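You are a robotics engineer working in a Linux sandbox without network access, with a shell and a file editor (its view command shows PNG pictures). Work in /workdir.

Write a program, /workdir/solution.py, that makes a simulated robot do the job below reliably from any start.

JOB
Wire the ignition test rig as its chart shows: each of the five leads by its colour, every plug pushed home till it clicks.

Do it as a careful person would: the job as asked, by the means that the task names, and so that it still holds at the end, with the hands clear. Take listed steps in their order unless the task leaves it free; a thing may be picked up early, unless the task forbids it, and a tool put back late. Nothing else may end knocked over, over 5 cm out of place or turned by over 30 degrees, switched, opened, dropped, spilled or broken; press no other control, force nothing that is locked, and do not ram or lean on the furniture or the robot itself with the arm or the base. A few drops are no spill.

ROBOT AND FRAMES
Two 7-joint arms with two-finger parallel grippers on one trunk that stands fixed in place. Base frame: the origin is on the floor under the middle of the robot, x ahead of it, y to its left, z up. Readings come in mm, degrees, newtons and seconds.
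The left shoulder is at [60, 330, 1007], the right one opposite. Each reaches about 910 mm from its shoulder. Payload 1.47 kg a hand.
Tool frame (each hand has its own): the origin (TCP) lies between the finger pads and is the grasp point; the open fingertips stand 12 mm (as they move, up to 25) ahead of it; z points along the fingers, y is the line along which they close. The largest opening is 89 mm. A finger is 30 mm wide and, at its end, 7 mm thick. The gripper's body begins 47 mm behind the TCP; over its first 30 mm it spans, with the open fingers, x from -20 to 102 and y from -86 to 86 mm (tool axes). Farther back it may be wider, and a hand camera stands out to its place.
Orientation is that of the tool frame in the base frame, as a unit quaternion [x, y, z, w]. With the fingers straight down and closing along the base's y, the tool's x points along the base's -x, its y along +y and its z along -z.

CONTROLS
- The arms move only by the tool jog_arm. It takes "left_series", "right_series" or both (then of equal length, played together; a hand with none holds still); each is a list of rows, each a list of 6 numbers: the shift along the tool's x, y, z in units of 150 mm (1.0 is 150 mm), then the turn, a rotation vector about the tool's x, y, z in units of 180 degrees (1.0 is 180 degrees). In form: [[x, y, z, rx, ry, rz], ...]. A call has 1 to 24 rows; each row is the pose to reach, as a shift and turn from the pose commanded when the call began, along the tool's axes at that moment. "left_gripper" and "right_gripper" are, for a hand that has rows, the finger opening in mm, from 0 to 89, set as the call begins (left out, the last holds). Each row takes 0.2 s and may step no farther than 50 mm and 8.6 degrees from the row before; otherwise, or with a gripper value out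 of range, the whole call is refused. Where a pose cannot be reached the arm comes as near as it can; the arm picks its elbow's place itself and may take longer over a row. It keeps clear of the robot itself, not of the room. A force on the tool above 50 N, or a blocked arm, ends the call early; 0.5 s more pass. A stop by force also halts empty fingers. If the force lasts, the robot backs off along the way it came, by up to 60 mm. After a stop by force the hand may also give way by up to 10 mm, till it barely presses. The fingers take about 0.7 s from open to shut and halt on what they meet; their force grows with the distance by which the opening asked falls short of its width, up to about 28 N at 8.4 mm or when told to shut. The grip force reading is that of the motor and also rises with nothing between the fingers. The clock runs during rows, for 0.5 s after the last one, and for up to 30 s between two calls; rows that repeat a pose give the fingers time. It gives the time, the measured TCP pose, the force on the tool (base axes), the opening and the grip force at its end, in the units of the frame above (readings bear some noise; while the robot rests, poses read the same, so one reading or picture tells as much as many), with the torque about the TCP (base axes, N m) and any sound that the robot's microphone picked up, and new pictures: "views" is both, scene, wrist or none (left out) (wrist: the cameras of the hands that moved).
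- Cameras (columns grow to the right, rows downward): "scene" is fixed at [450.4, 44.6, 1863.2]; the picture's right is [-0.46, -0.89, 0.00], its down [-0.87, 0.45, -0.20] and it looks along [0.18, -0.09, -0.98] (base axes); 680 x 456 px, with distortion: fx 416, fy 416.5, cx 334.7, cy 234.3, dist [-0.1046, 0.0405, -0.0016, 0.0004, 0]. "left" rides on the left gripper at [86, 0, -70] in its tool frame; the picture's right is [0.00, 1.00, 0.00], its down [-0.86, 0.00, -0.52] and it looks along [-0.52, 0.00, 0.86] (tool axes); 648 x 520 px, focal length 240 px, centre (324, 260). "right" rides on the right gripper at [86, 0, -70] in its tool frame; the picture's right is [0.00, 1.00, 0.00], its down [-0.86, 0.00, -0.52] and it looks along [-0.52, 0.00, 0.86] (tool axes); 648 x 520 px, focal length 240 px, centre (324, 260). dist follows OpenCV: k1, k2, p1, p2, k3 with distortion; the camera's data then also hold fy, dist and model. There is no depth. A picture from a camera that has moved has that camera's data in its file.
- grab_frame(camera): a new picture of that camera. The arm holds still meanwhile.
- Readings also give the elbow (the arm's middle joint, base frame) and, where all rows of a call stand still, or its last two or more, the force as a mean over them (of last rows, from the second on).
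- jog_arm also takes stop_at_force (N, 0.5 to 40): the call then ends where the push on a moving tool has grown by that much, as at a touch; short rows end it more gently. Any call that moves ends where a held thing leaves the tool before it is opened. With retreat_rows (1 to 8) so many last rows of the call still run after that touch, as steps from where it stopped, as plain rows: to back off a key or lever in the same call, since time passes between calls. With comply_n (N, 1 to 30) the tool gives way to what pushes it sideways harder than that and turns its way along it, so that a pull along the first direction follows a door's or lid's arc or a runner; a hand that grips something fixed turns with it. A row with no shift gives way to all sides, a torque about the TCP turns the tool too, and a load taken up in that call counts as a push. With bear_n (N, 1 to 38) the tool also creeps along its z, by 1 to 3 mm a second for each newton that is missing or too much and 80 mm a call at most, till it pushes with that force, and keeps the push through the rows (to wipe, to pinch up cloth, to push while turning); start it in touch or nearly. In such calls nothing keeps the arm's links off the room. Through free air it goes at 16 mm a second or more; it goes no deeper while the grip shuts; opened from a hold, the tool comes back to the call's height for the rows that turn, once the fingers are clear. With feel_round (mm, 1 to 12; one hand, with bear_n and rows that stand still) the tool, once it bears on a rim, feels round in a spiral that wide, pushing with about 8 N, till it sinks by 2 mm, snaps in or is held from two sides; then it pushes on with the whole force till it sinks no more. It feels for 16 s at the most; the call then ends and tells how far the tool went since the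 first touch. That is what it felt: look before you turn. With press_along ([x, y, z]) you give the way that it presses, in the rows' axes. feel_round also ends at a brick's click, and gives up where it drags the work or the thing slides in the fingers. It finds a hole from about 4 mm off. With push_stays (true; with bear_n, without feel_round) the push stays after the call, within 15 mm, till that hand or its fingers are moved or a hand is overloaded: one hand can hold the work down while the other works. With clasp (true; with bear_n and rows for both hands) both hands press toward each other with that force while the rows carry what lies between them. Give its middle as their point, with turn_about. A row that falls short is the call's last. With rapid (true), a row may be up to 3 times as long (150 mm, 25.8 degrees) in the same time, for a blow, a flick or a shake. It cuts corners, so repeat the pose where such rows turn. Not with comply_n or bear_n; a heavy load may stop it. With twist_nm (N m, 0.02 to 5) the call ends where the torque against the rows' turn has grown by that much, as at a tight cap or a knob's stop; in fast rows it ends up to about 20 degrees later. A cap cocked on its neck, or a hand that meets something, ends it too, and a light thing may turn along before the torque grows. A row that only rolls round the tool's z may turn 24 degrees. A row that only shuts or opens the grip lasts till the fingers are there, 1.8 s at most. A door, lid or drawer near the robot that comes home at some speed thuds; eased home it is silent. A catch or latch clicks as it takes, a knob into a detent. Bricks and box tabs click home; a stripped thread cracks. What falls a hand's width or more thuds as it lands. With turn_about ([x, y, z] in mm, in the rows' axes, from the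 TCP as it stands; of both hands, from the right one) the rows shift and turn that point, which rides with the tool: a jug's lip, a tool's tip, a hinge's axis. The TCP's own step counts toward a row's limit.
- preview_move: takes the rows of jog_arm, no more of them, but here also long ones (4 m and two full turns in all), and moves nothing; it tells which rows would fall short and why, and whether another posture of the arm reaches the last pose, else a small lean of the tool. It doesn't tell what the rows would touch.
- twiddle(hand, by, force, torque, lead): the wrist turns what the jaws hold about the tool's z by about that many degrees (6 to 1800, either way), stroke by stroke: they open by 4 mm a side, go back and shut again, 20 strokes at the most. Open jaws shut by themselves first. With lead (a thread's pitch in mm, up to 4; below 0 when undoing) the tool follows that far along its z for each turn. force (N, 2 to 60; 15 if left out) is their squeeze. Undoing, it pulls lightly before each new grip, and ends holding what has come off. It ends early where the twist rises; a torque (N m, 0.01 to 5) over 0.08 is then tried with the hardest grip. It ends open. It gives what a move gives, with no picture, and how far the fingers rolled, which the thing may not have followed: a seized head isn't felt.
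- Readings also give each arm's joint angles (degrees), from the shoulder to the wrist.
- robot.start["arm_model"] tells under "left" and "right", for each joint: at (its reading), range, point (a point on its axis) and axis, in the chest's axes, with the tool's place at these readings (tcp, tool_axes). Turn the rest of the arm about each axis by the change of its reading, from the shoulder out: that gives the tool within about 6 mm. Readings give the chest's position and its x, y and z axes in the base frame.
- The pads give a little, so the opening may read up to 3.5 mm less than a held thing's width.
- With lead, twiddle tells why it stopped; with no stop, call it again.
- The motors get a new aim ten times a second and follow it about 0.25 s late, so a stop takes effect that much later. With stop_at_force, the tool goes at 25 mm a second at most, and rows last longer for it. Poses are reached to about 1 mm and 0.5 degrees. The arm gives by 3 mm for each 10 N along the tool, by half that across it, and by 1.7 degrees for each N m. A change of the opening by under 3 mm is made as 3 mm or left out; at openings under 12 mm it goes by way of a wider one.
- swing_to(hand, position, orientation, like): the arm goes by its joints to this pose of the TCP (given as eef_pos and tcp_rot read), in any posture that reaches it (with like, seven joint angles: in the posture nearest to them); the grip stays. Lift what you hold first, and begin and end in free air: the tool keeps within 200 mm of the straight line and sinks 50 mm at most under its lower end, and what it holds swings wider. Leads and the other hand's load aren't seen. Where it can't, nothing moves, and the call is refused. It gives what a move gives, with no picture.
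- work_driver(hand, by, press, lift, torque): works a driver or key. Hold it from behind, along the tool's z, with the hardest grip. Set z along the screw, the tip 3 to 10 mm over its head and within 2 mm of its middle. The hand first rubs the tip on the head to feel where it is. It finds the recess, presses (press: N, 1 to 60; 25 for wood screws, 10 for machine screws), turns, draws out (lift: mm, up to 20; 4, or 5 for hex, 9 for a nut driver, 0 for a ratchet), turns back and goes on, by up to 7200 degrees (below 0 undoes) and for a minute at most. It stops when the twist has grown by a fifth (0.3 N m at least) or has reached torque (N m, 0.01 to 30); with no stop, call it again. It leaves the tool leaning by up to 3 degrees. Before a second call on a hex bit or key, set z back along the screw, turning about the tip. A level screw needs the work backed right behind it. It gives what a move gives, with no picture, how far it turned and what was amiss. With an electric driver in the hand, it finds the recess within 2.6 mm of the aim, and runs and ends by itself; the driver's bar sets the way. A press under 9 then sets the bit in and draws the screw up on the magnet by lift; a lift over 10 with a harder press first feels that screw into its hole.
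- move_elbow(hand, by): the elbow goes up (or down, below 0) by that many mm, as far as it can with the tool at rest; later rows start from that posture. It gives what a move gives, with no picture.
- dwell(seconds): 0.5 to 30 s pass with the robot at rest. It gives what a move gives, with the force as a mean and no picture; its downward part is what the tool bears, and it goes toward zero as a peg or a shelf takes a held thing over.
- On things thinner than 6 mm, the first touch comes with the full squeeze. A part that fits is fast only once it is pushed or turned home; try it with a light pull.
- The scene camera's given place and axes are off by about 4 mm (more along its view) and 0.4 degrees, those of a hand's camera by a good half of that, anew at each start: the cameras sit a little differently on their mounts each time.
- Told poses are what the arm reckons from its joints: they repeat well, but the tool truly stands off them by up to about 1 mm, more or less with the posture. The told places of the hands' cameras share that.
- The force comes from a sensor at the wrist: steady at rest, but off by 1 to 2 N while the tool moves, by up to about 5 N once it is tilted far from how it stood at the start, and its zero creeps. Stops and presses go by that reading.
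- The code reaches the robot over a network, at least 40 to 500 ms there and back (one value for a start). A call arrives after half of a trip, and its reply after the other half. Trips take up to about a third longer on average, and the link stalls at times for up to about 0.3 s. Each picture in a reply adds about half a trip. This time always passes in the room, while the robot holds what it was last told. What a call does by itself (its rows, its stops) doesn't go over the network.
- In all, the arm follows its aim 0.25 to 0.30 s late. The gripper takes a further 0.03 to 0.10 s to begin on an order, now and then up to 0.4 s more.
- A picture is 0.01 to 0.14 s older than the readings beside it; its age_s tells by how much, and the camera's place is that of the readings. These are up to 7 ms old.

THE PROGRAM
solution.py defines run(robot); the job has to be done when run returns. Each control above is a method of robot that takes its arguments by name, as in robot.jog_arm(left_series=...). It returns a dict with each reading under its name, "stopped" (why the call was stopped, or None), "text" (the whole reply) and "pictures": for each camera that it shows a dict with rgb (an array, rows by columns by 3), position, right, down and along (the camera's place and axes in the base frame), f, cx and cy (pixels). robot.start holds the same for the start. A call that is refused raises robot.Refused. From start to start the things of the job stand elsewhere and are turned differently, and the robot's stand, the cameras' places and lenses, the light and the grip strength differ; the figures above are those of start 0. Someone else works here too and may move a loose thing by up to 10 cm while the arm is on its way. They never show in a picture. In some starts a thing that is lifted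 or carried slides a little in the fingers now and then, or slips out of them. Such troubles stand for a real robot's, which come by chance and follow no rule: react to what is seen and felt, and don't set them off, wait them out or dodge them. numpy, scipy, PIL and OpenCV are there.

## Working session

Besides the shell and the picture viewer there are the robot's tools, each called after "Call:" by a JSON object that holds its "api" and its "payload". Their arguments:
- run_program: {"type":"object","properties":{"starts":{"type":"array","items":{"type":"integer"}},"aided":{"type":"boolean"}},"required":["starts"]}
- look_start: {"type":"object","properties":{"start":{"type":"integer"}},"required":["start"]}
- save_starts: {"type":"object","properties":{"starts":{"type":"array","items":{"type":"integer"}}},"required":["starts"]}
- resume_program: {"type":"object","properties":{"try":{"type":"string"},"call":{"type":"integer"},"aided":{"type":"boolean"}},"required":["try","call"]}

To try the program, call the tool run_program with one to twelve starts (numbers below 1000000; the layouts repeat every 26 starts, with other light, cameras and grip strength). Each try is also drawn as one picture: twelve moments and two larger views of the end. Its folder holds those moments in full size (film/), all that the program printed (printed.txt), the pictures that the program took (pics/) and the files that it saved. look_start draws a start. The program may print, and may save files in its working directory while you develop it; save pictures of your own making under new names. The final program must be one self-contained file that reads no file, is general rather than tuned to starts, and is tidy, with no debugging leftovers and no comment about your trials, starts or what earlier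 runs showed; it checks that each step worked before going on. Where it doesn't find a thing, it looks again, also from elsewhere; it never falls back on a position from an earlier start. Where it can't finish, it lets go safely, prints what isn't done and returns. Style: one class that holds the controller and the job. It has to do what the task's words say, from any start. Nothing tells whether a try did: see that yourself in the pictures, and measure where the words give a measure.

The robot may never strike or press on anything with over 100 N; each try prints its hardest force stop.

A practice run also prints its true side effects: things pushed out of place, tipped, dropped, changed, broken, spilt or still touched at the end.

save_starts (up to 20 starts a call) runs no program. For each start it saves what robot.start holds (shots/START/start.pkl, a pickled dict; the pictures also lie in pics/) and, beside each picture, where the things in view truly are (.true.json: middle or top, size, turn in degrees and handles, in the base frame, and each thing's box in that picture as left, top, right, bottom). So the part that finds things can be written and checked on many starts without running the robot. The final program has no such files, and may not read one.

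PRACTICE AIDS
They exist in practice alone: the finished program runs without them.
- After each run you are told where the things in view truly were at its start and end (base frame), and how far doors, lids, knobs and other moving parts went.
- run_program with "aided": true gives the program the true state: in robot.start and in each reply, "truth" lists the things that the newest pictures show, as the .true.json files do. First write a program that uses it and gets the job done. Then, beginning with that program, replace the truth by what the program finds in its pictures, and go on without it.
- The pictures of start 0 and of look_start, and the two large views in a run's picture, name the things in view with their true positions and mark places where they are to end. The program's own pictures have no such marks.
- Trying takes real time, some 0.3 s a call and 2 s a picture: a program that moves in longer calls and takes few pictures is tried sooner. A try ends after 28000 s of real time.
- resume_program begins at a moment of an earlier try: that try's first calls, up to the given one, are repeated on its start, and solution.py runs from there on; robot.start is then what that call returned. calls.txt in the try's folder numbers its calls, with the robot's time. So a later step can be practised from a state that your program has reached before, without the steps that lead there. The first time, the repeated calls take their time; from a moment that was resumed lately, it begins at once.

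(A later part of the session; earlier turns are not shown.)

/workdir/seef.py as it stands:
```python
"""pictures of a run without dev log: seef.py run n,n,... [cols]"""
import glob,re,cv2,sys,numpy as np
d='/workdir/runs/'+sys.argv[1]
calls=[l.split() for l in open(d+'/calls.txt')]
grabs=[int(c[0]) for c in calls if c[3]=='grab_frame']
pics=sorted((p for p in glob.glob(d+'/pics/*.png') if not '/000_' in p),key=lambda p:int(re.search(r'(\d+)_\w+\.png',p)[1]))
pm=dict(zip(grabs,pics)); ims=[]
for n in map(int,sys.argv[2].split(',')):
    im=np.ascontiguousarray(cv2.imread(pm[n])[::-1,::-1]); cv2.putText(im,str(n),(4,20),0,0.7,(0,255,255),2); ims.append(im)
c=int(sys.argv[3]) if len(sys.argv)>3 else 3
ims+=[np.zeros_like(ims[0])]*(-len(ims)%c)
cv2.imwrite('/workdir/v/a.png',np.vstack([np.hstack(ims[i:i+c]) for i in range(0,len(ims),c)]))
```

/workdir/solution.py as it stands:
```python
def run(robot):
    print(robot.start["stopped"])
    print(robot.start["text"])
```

```bash
cd /workdir && cp final_v8.py solution.py && md5sum solution.py && ls runs | wc -l && ls runs/*/log.txt | wc -l && grep -n "passed its limit" runs/*/log.txt | cut -c1-330 | head -40; cat src/z_dev.py | head -80
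```

```text
1a225cbe640dd11230cd6b8202e34bb5  solution.py
127
88
runs/011_start0/log.txt:425:      #220 t452 r [-145.9   54.2   31.4 -272.9    0.6   -0.4] F[-0.3, 0.9, 1.8] o3.6 gripper=0.0 ['stops so far: 1, the hardest at 50 N', 'stopped in row 1 (right hand): the force on the tool passed its limit at 50 N (the readings are from after the stop); the commanded pose is now the measured one']
runs/011_start3/log.txt:345:  #180 t437 l [-194.2  313.1  249.8    7.4   -0.3    0.1] F[-0.4, -3.3, 1.3] o22.3 | r [-119.6   -7.   158.1    1.     1.2    4.2] F[12.7, 28.4, -16.1] o25.9 gripper=24.0 gripper=24.0 ['stops so far: 1, the hardest at 56 N', 'stopped in row 4 (right hand): the force on the tool passed its limit at 56 
runs/011_start3/log.txt:353:      #183 t439 l [-186.8  305.   243.8    8.1   -0.6   -0.1] F[1.2, 0.9, -0.1] o22.3 | r [-122.9   -6.3  159.4    2.7    2.6    6.4] F[13.0, 24.8, -16.8] o25.6 gripper=24.0 gripper=24.0 ['stops so far: 2, the hardest at 56 N', 'stopped in row 2 (right hand): the force on the tool passed its limit at 
runs/011_start3/log.txt:358:  #184 t440 l [-181.4  281.7  242.1    7.1   -0.6    0.1] F[0.1, -4.1, -0.5] o22.3 | r [-122.2  -16.2  164.2    3.7    3.9    7.7] F[17.4, 29.4, -22.1] o25.2 gripper=24.0 gripper=24.0 ['stops so far: 3, the hardest at 67 N', 'stopped in row 2 (right hand): the force on the tool passed its limit at 67 
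runs/011_start3/log.txt:365:    #187 t443 l [-191.2  321.9  246.9    8.9   -0.4   -0.3] F[1.9, 2.1, 0.1] o22.3 | r [-115.8  -17.   162.4    6.2    3.4    9. ] F[7.8, 23.9, -14.7] o23.0 gripper=22.0 gripper=22.0 ['stops so far: 4, the hardest at 69 N', 'stopped in row 3 (right hand): the force on the tool passed its limit at 69 N
runs/011_start3/log.txt:514:    #259 t609 r [ -13.4 -263.2   91.2    0.1   -1.6   -0.1] F[-0.6, -0.1, 0.7] o21.6  ['stops so far: 5, the hardest at 69 N', 'stopped in row 3 (right hand): the force on the tool passed its limit at 50 N (the readings are from after the stop); the commanded pose is now the measured one']
runs/017_start13/log.txt:413:  #228 t514 l [-128.2  172.5  154.8   31.8    1.3    0.1] F[2.5, -2.5, 4.9] o23.6 | r [-267.6 -350.7  252.3   -7.9   -0.6   -0.2] F[0.4, 3.7, -1.0] o23.9 gripper=24.0 gripper=24.0 ['heard: pop, thud', 'stops so far: 1, the hardest at 57 N', 'stopped in row 4 (left hand): the force on the tool passed 
runs/023_start143/log.txt:936:  #503 t1250 l [-120.5   75.4  150.4   64.1   -1.2    2.4] F[5.9, -11.1, -10.4] o30.7 | r [-148.8 -190.4  239.9   -5.2   -0.2   -0.1] F[0.1, -0.5, -0.2] o24.1 gripper=24.0 gripper=24.0 ['stops so far: 1, the hardest at 73 N', 'stopped in row 10 (left hand): the force on the tool passed its limit at 
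runs/023_start143/log.txt:938:  #505 t1255 l [-127.8   77.6  150.9   49.4   -1.4    3. ] F[7.9, -12.5, -12.3] o32.6 | r [-149.6 -189.7  239.5   -5.2   -0.3   -0.1] F[0.3, -0.4, 0.0] o23.7 gripper=24.0 gripper=24.0 ['stops so far: 2, the hardest at 73 N', 'stopped in row 4 (left hand): the force on the tool passed its limit at 70
runs/023_start143/log.txt:940:    #506 t1256 l [-148.6   83.8  145.8   41.5   -5.6    5.2] F[16.6, -20.9, -19.5] o42.2 hand=left ['stops so far: 3, the hardest at 73 N', 'stopped (left hand): the force on the tool passed its limit at 60 N (the readings are from after the stop); the commanded pose is now the measured one']
runs/023_start143/log.txt:942:  #507 t1258 l [-146.9   91.   153.1   37.5   -5.3    4.6] F[3.3, 0.7, 1.2] o30.7 gripper=24.0 ['heard: pop', 'stops so far: 4, the hardest at 73 N', 'stopped in row 2 (left hand): the force on the tool passed its limit at 62 N (the readings are from after the stop); the commanded pose is now the me


# ---- development harness ----
import functools, traceback, time, pickle
np.set_printoptions(precision=1, suppress=True, linewidth=200)
_LOG = None
_N = [0, 0]
def _log(*a):
    _LOG.write('  ' * _N[1] + ' '.join(str(x) for x in a) + '\n'); _LOG.flush()
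def _f(v):
    if isinstance(v, SimpleNamespace):
        if hasattr(v, 'quality'): return f"{v.colour}({v.middle[0]:.0f},{v.middle[1]:.0f},{v.yaw:.0f} q{v.quality:.2f} c{np.round(clutter(v,-6)).astype(int).tolist()})"
        return '{' + ' '.join(f'{k}={_f(x)}' for k, x in vars(v).items() if k not in ('rgb', 'top')) + '}'
    if isinstance(v, (list, tuple)): return '[' + ' '.join(map(_f, v)) + ']'
    if isinstance(v, float): return f'{v:.1f}'
    return str(v)
class _Robot:
    def __init__(s, r): s.r = r; s.start = r.start; s.Refused = r.Refused; s.w = None
    def __getattr__(s, name):
        fn = getattr(s.r, name)
        def call(**k):
            _N[0] += 1
            try: r = fn(**k)
            except s.r.Refused as e: _log(f'#{_N[0]} Error refused', name, str(e)[:200]); raise
            if name == 'grab_frame': _log(f'#{_N[0]} pic', k['camera']); return r
            hands = [h for h in SIDES if h + '_series' in k or k.get('hand') == h]
            opts = {a: b for a, b in k.items() if 'series' not in a and a not in ('like', 'orientation', 'position')}
            ex = [l[:170] for l in r['text'].split('\n') if not any(w in l for w in ('eef_pos', 'tcp_rot', 'joint angles', 'joints allow', 'elbow:', 'chest', 'clock', 'opening:', 'grip_force', 'wrist_force', 'torque:', 'mean force', 'as much as was asked'))]
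            old = s.w.readings; s.w.readings = {**old, **r}
            txt = ' | '.join(f"{h[0]} {s.w.pose(h)} F{r[h+'_wrist_force']} o{r[h+'_opening']}" for h in hands)
            s.w.readings = old
            _log(f'#{_N[0]} t{r["clock"]:.0f}', txt, ' '.join(f'{a[-7:]}={b}' for a, b in opts.items()), ex or '')
            return r
        return call
def _wrap(name):
    fn = getattr(RigWirer, name)
    @functools.wraps(fn)
    def g(self, *a, **k):
        _log('>', name, _f(a)); _N[1] += 1
        try: r = fn(self, *a, **k)
        finally: _N[1] -= 1
        _log('<', name, _f(r), *( ['array([' + ', '.join(f'{v:.2f}' for v in np.r_[np.zeros(7), self.mount['left'], np.zeros(3), self.mount['right']]) + '])', self.origin, self.rig_yaw] if name == 'calibrate' else []))
        if name == 'survey': _log('= seated', sorted(self.seated), 'J', *[np.round(self.readings[h + '_joint angles']).astype(int) for h in SIDES])
        return r
    setattr(RigWirer, name, g)
for _n in ('find_rig calibrate read_chart survey hover pick_up put_down push_home carry_out close_on push_on deliver take_seated check_seats replug seat_gaps spread_elbow feel_bench slacken draw_out rise').split():
    if hasattr(RigWirer, _n): _wrap(_n)
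def _trace(name):
    fn = globals()[name]
    def g(*a):
        r = fn(*a)
        if name != 'gap_at' or r < 99: _log('~', name, _f(a[1:] if name == 'gap_at' else a[3:]), _f(r))
        return r
    globals()[name] = g
for _n in ('held_tilt', 'held_middle'): _trace(_n)
def run(robot):
    global _LOG
    _LOG = open('log.txt', 'w'); r = _Robot(robot); w = RigWirer(r); r.w = w
    try: w.do_job()
    except Exception: _log(traceback.format_exc()); print(traceback.format_exc()[-600:])
    print('seated', len(w.seated))
```

```bash
cd /workdir && python3 - <<'E'
calls=[l.split() for l in open('runs/038_start187/calls.txt')]
prev=0;out=[]
for c in calls:
    t=float(c[1]); out.append(f"{c[0]}{c[3][0].upper() if c[3]!='jog_arm' else ':'}{t-prev:.1f}"); prev=t
print(' '.join(out))
pairs=[int(a[0]) for a,b in zip(calls,calls[1:]) if a[3]==b[3]=='grab_frame']
print(pairs)
E
```

```text
1S3.5 2S4.4 3:2.0 4G0.2 5G0.1 6:2.8 7G0.1 8G0.2 9:2.2 10:2.9 11:1.7 12:2.6 13:3.3 14:1.6 15:2.7 16G0.1 17G0.2 18:1.7 19G0.1 20G0.2 21:2.7 22G0.2 23G0.1 24:2.4 25G0.1 26G0.2 27:3.1 28G0.1 29G0.2 30:5.0 31G0.1 32G0.2 33:4.2 34G0.1 35G0.3 36:5.1 37G0.3 38:1.6 39:2.4 40:1.3 41:1.4 42:10.7 43:1.6 44G0.1 45:1.4 46:1.2 47:2.9 48:2.7 49:1.8 50:1.6 51:3.5 52:1.6 53:5.7 54:1.8 55G0.2 56G0.2 57:5.2 58G0.2 59:1.6 60:3.3 61:1.3 62:1.4 63:11.5 64G0.1 65:1.3 66:1.2 67:3.2 68:3.2 69:1.5 70:3.7 71:1.8 72:6.1 73:1.9 74G0.1 75G0.4 76:4.8 77G0.1 78:1.6 79:2.5 80:1.2 81:1.5 82:12.6 83G0.1 84:1.4 85:1.2 86:2.8 87:3.1 88:1.4 89:3.6 90:1.8 91:8.2 92:2.7 93G0.1 94G0.4 95:5.0 96G0.1 97:1.6 98:1.5 99:1.1 100:1.2 101:4.4 102:2.0 103:5.5 104:3.2 105G0.2 106G0.6 107:4.9 108G0.1 109:1.6 110:2.8 111:1.3 112:1.4 113:12.9 114G0.1 115:1.3 116:1.3 117:3.1 118:3.1 119:1.4 120:3.7 121:1.9 122:5.7 123:2.7 124G0.1 125G0.4 126:5.8 127G0.1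 128:1.6 129:3.2 130:1.3 131:1.6 132:14.1 133G0.2 134:1.3 135:1.4 136:3.3 137:2.6 138:1.9 139:3.6 140:1.7 141:5.8 142:1.9 143G0.1 144G0.4 145:5.0 146G0.1 147:1.6 148:2.7 149:1.3 150:1.7 151:12.6 152:21.4 153:21.1 154:14.9 155G0.1 156:1.4 157:1.2 158:3.0 159:3.1 160:1.5 161:3.6 162:1.6 163:5.9 164:2.7 165S1.6 166:1.9 167G0.1 168G0.3 169:3.6 170G0.2 171:1.6 172:3.4 173:1.3 174:1.6 175:12.9 176G0.2 177:1.3 178:1.2 179:3.1 180:3.3 181:1.4 182:3.7 183:1.9 184:6.2 185:1.9 186G0.1 187G0.2 188:4.6 189G0.1 190:1.6 191:2.9 192:1.2 193:1.9 194:4.6 195:6.0 196:2.2 197:1.5 198:4.8 199:1.9 200:5.4 201:3.3 202G0.1 203G0.3 204:4.8 205G0.1 206:1.6 207:2.8 208:1.2 209:1.5 210:12.8 211G0.1 212:1.3 213:1.3 214:2.9 215:3.3 216:1.5 217:3.6 218:1.9 219:6.1 220:2.7 221G0.1 222G0.3 223:3.7 224G0.1 225:1.6 226:2.4 227:1.3 228:1.7 229:1.4 230:4.6 231:1.9 232:5.7 233:2.9 234G0.1 235G0.3 236:3.2 237G0.1 238:1.6 239:2.8 240:1.3 241:1.6 242:18.0 243:2.9 244:2.4 245:16.1 246:1.9 247:1.4 248:4.7 249:1.9 250:6.1 251:2.7 252G0.1 253G0.3 254:3.5 255:2.3 256:1.5 257:3.0 258:20.9 259:20.9 260:17.9 261G0.1 262:1.4 263:1.2 264:3.1 265:2.4 266:4.8 267:1.5 268:3.7 269:1.9 270:6.0 271:2.7 272G0.2 273G0.3 274:2.0 275G0.1 276G0.4 277:2.8 278:2.4 279:1.5 280:2.6 281:4.5 282:1.4 283:3.7 284:1.9 285:5.7 286:2.1 287G0.1 288G0.4 289:1.9 290G0.1 291G0.4 292:2.2 293G0.1 294G0.2 295:3.2 296G0.1 297:1.7 298:2.5 299:1.2 300:1.5 301:8.8 302G0.2 303:1.5 304:1.2 305:2.4 306:1.6 307G0.2 308:1.3 309:1.3 310:2.2 311:11.6 312:2.2 313:3.3 314:2.0 315G0.2 316:1.5 317:1.2 318:2.4 319:13.7 320:2.3 321:3.1 322:1.8 323:4.6 324:4.7 325:2.5 326:1.5 327:4.7 328:1.9 329:6.1 330:2.7 331G0.1 332G0.2 333:2.9 334:2.5 335:1.4 336:3.1 337:20.9 338:20.9 339:18.3 340G0.1 341:1.6 342:1.2 343:1.7 344:1.4 345G0.2 346:1.3 347:1.3 348:2.8 349:2.7 350:4.8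 351:1.5 352:3.8 353:1.8 354:5.7 355:2.0 356G0.2 357G0.4 358:2.0 359G0.1 360G0.4 361:2.1 362G0.2 363G0.2 364:2.9 365G0.1 366:1.7 367:2.5 368:1.2 369:1.5 370:12.9 371G0.1 372:1.4 373:1.2 374:3.5 375:3.8 376:1.2 377:1.4 378:3.5 379:1.9 380:6.7 381:1.9 382G0.1 383G0.3 384:3.0 385:2.4 386:1.5 387:3.0 388:20.9 389:20.9 390:18.3 391G0.1 392:1.5 393:1.3 394:1.8 395:1.5 396G0.1 397:1.3 398:1.3 399:2.5 400:11.3 401:3.0 402:1.5 403:3.6 404:1.8 405:5.7 406:2.1 407G0.1 408G0.4 409:1.9 410G0.2 411G0.3 412:2.1 413G0.2 414G0.2 415:2.9 416G0.1 417:1.6 418:2.4 419:1.3 420:1.5 421:12.9 422:1.5 423:3.5 424:1.7 425:6.7 426:1.9 427G0.1 428G0.3 429:3.1 430G0.1 431:2.3 432G0.1 433:1.8 434:2.4 435:1.3 436:1.5 437:10.2 438G0.1 439:1.5 440:1.3 441:3.2 442:2.7 443:5.1 444:2.3 445G0.1 446:1.6 447:1.2 448:3.3 449:4.6 450:3.4 451:2.8 452G0.1 453:4.8 454:4.9 455:1.1 456:1.4 457:4.1 458:2.1 459:6.0 460:2.6 461G0.1 462G0.3 463:2.8 464G0.1 465:1.6 466:2.5 467:1.2 468:1.7 469:1.8 470:4.6 471:1.2 472:1.5 473:1.6 474:6.8 475:2.0 476G0.1 477G0.2 478:3.3 479G0.1 480:1.5 481:2.5 482:1.2 483:1.5 484:2.0 485:4.5 486:1.3 487:1.5 488:1.9 489:6.9 490:1.9 491G0.2 492G0.2 493:3.4 494G0.1 495:1.6 496:2.5 497:1.2 498:1.5 499:1.8 500:4.5 501:1.3 502:1.5 503:1.6 504:5.8 505:2.8 506G0.1 507G0.3 508:3.5 509G0.1 510:1.6 511:2.4 512:1.3 513:1.4 514:1.5 515:1.6 516:4.4 517:1.9 518:5.8 519:2.9 520G0.1 521G0.3 522:3.1 523:2.5 524:1.4 525:3.1 526:20.7 527:20.9 528:17.5 529G0.1 530:1.4 531:1.2 532:2.8 533:2.7 534:4.4 535:1.4 536:3.8 537:1.8 538:6.1 539:2.6 540G0.2 541G0.3 542:1.9 543G0.1 544G0.5 545:2.0 546G0.2 547G0.2 548:3.3 549G0.1 550:1.6 551:2.4 552:1.3 553:1.7 554:1.4 555:4.7 556:1.9 557:6.4 558:2.6 559G0.2 560G0.2 561:3.3 562G0.1 563:1.6 564:2.5 565:1.2 566:1.5 567:1.4 568:4.7 569:1.6 570:6.6 571:2.7 572G0.1 573G0.2 574:3.5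 575G0.1 576:1.6 577:2.5 578:1.3 579:1.5 580:1.8 581:4.5 582:1.2 583:1.5 584:1.9 585:6.6 586:2.7 587G0.1 588G0.2 589:3.4 590G0.1 591:2.2 592G0.1 593:1.7 594:3.2 595:1.3 596:1.6 597:4.7 598:4.7 599:2.9 600:1.5 601:4.9 602:1.6 603:7.2 604:1.9 605G0.1 606G0.3 607:4.4 608:3.4 609:1.6 610:16.9 611:2.5 612:14.2 613:1.4 614:3.5 615:1.9 616:6.1 617:1.8 618G0.2 619G0.2 620:3.6 621G0.1 622:1.8 623:2.5 624:1.3 625:1.5 626:4.4 627:6.7 628:2.5 629:1.5 630:4.7 631:1.6 632:6.2 633:2.6 634G0.2 635G0.2 636:3.7 637G0.1 638:1.6 639:3.5 640:1.2 641:1.6 642:10.0 643G0.1 644:1.4 645:1.2 646:3.2 647:2.6 648:5.0 649:1.5 650:3.7 651:1.9 652:6.7 653:1.9 654G0.1 655G0.3 656:3.4 657G0.1 658:1.6 659:2.5 660:1.2 661:1.5 662:11.5 663G0.1 664:1.4 665:1.3 666:2.7 667:2.6 668:1.8 669:1.5 670:3.5 671:1.8 672:7.1 673:1.9 674G0.1 675G0.3 676:2.0 677G0.1 678G0.3 679:2.1 680G0.1 681G0.3 682:3.2 683G0.1 684:1.7 685:2.9 686:1.2 687:1.5 688:10.5 689G0.1 690:1.9 691:1.3 692:2.9 693:3.8 694:2.9 695:2.5 696G0.1 697:1.9 698:1.3 699:3.2 700:5.3 701:2.3 702:3.4 703G0.1 704:1.5 705:1.3 706:3.4 707:4.7 708:3.1 709:3.2 710:4.5 711:4.8 712:2.8 713:1.5 714:4.8 715:1.9 716:5.6 717:2.7 718G0.1 719G0.3 720:3.2 721G0.1 722:1.6 723:2.9 724:1.3 725:1.7 726:8.7 727G0.1 728:1.3 729:1.3 730:3.0 731:3.6 732:1.5 733:3.6 734:1.8 735:6.1 736:2.6 737G0.1 738G0.4 739:1.9 740G0.1 741G0.3 742:2.7 743:2.5 744:1.4 745:2.7 746:1.5 747:3.6 748:1.9 749:6.1 750:1.9 751:2.2 752:1.4 753:2.6 754:1.9 755:3.6 756:1.7 757:5.6 758:2.1 759:2.5 760:1.4 761:2.3 762:1.5 763:3.7 764:1.6 765:5.7 766:2.1 767:2.5 768:1.5 769:2.5 770:1.5 771:3.6 772:1.8 773:5.9 774:3.7 775:2.4 776:1.5 777:2.3 778:1.5 779:3.6 780:1.8 781:7.2 782:1.9 783:2.2 784:1.5 785:2.3 786:1.4 787:3.7 788:1.8 789:6.5 790:1.9 791:2.4 792:1.5 793:2.4 794:1.4 795:3.6 796:1.9 797:6.0 798:1.9 799:2.4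 800:1.5 801:2.3 802:1.5 803:3.6 804:2.1 805:5.8 806:2.0 807:2.5 808:1.4 809:2.2 810:1.5 811:3.7 812:1.8 813:5.9 814:2.0 815:2.6 816:1.4 817:2.1 818:1.5 819:3.6 820:1.6 821:6.1 822:2.7 823G0.2 824G0.4 825:1.9 826G0.1 827G0.4 828:3.3
[4, 7, 16, 19, 22, 25, 28, 31, 34, 55, 74, 93, 105, 124, 143, 167, 186, 202, 221, 234, 252, 272, 275, 287, 290, 293, 331, 356, 359, 362, 382, 407, 410, 413, 427, 461, 476, 491, 506, 520, 540, 543, 546, 559, 572, 587, 605, 618, 634, 654, 674, 677, 680, 718, 737, 740, 823, 826]
```

```bash
cd /workdir && python3 seef.py 038_start187 222,253,294,363,414,428,477,547,588,619,655,741 3
```

```text
(no output)
```

View /workdir/v/a.png

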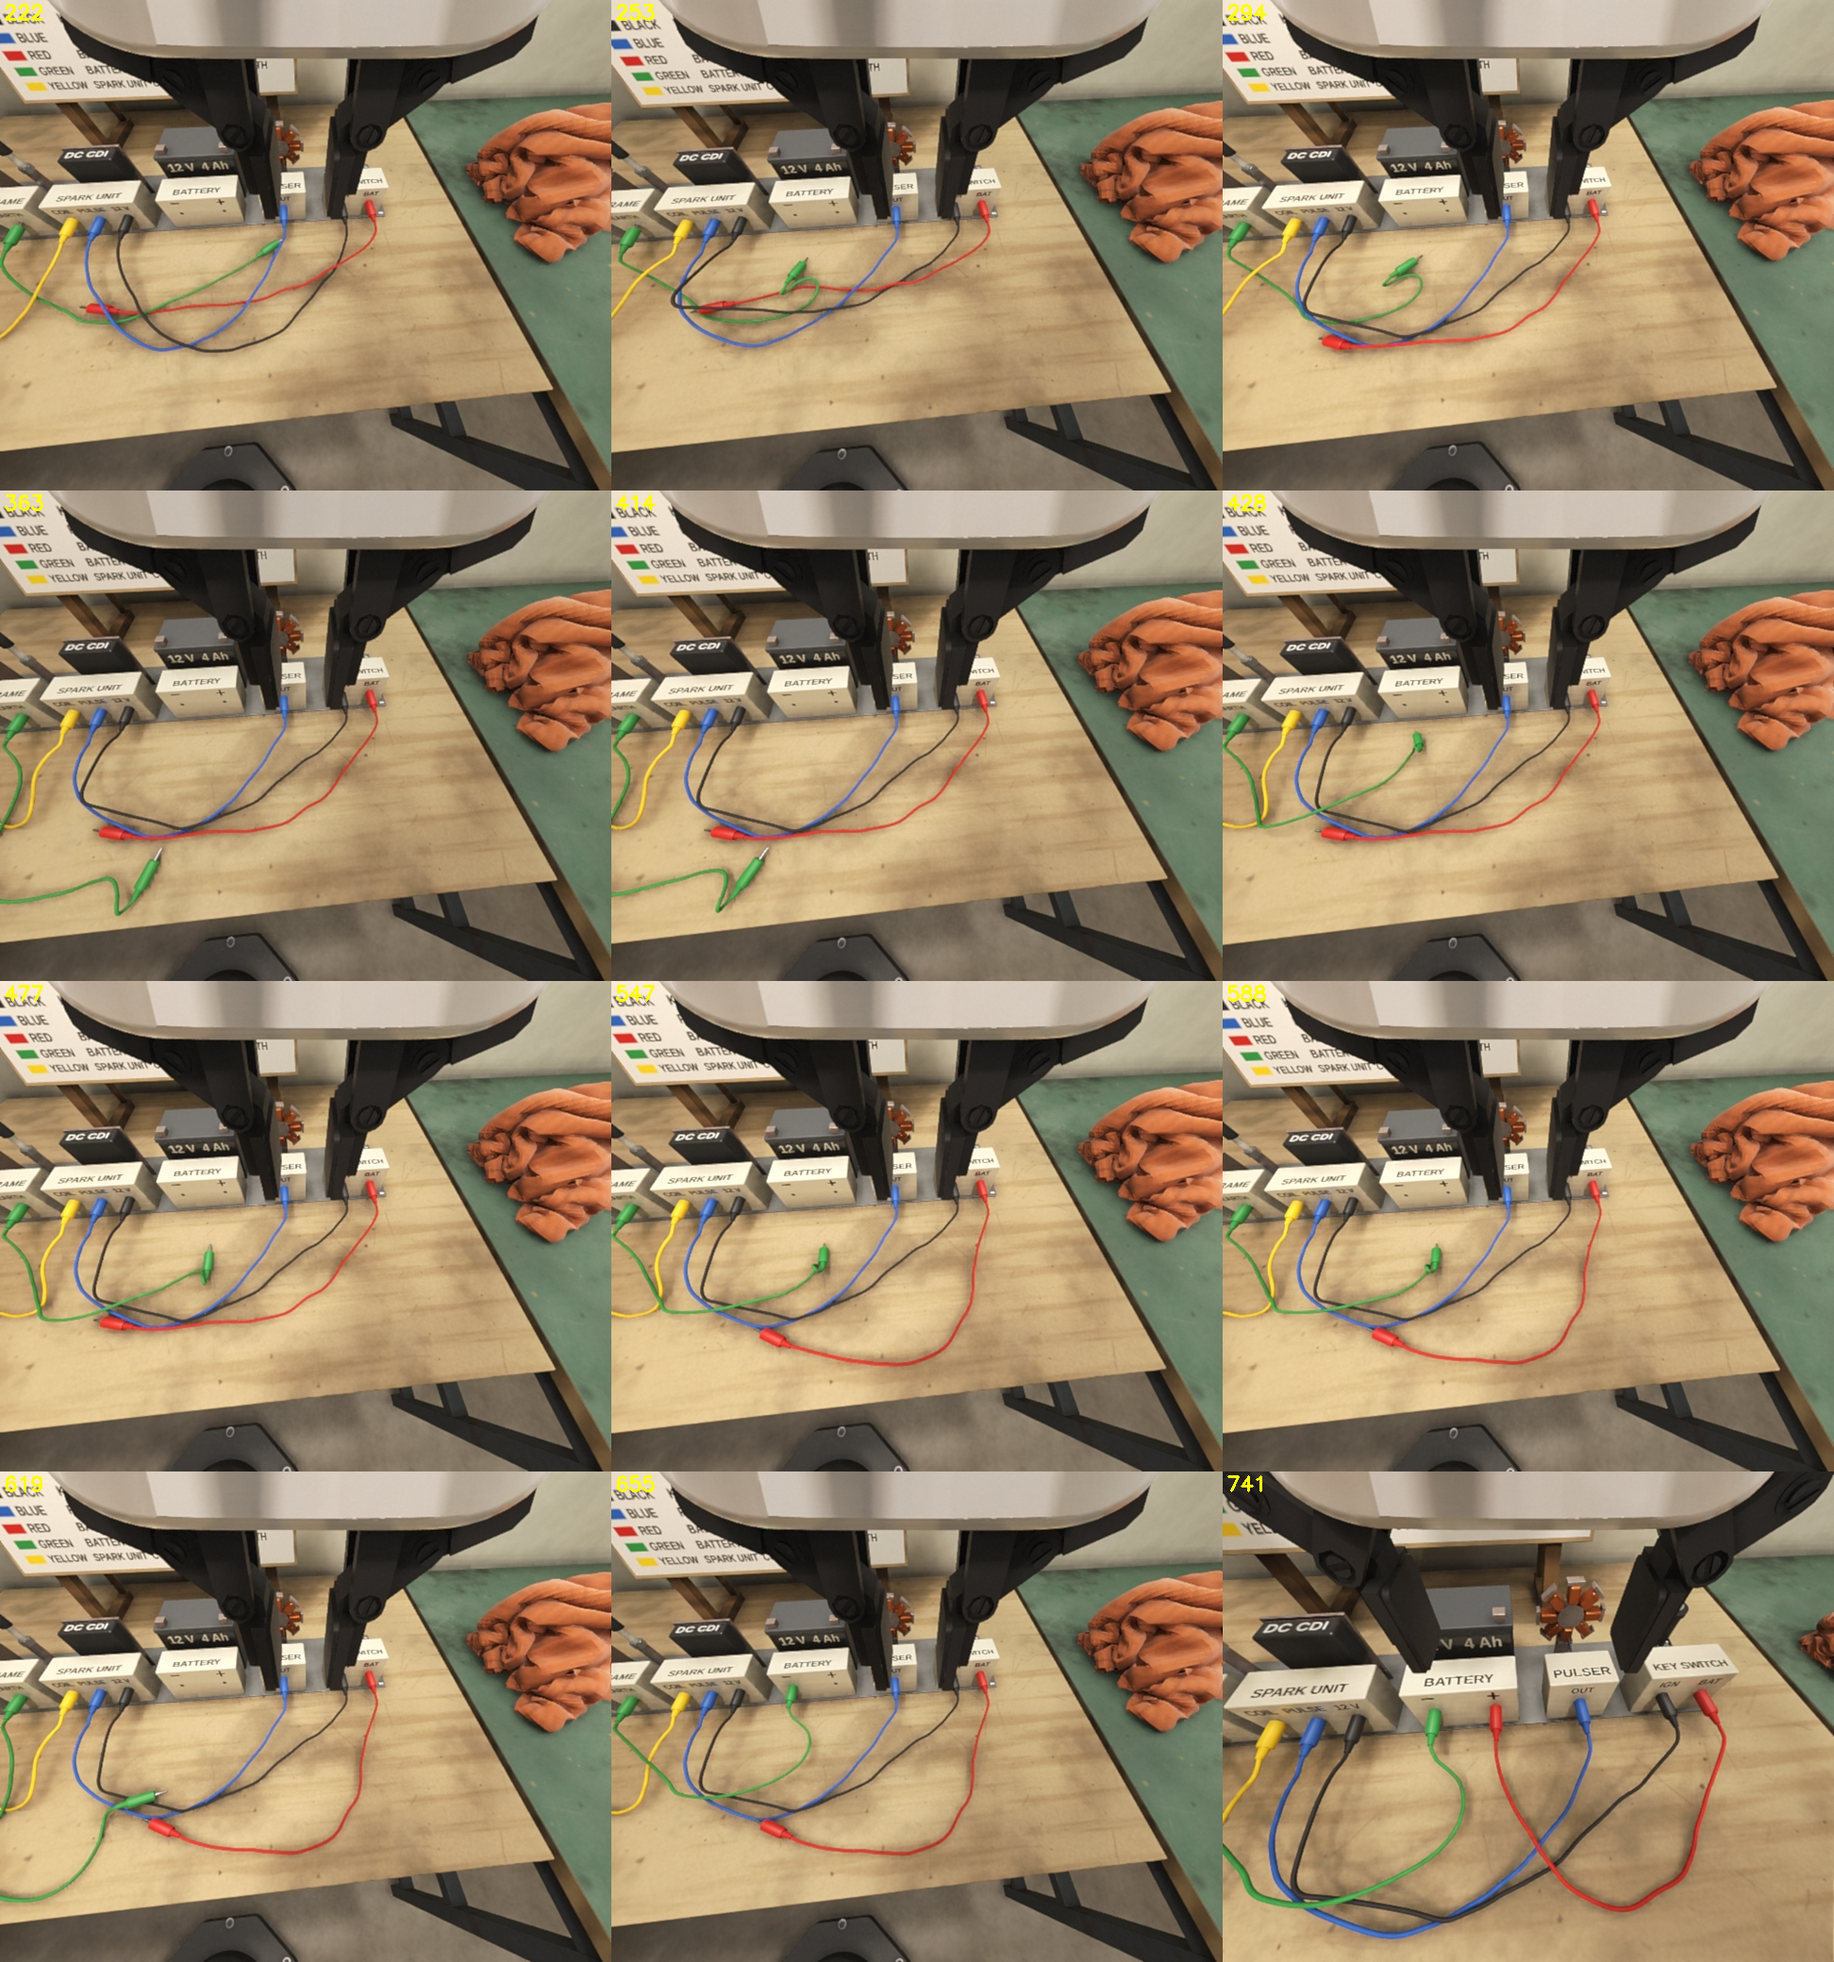

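```bash
cd /workdir && md5sum solution.py final_v8.py && ls runs | grep -E "start(262|263|266|267|270|272|273|274|276|278|280|281)$"
```

```text
1a225cbe640dd11230cd6b8202e34bb5  solution.py
1a225cbe640dd11230cd6b8202e34bb5  final_v8.py
```

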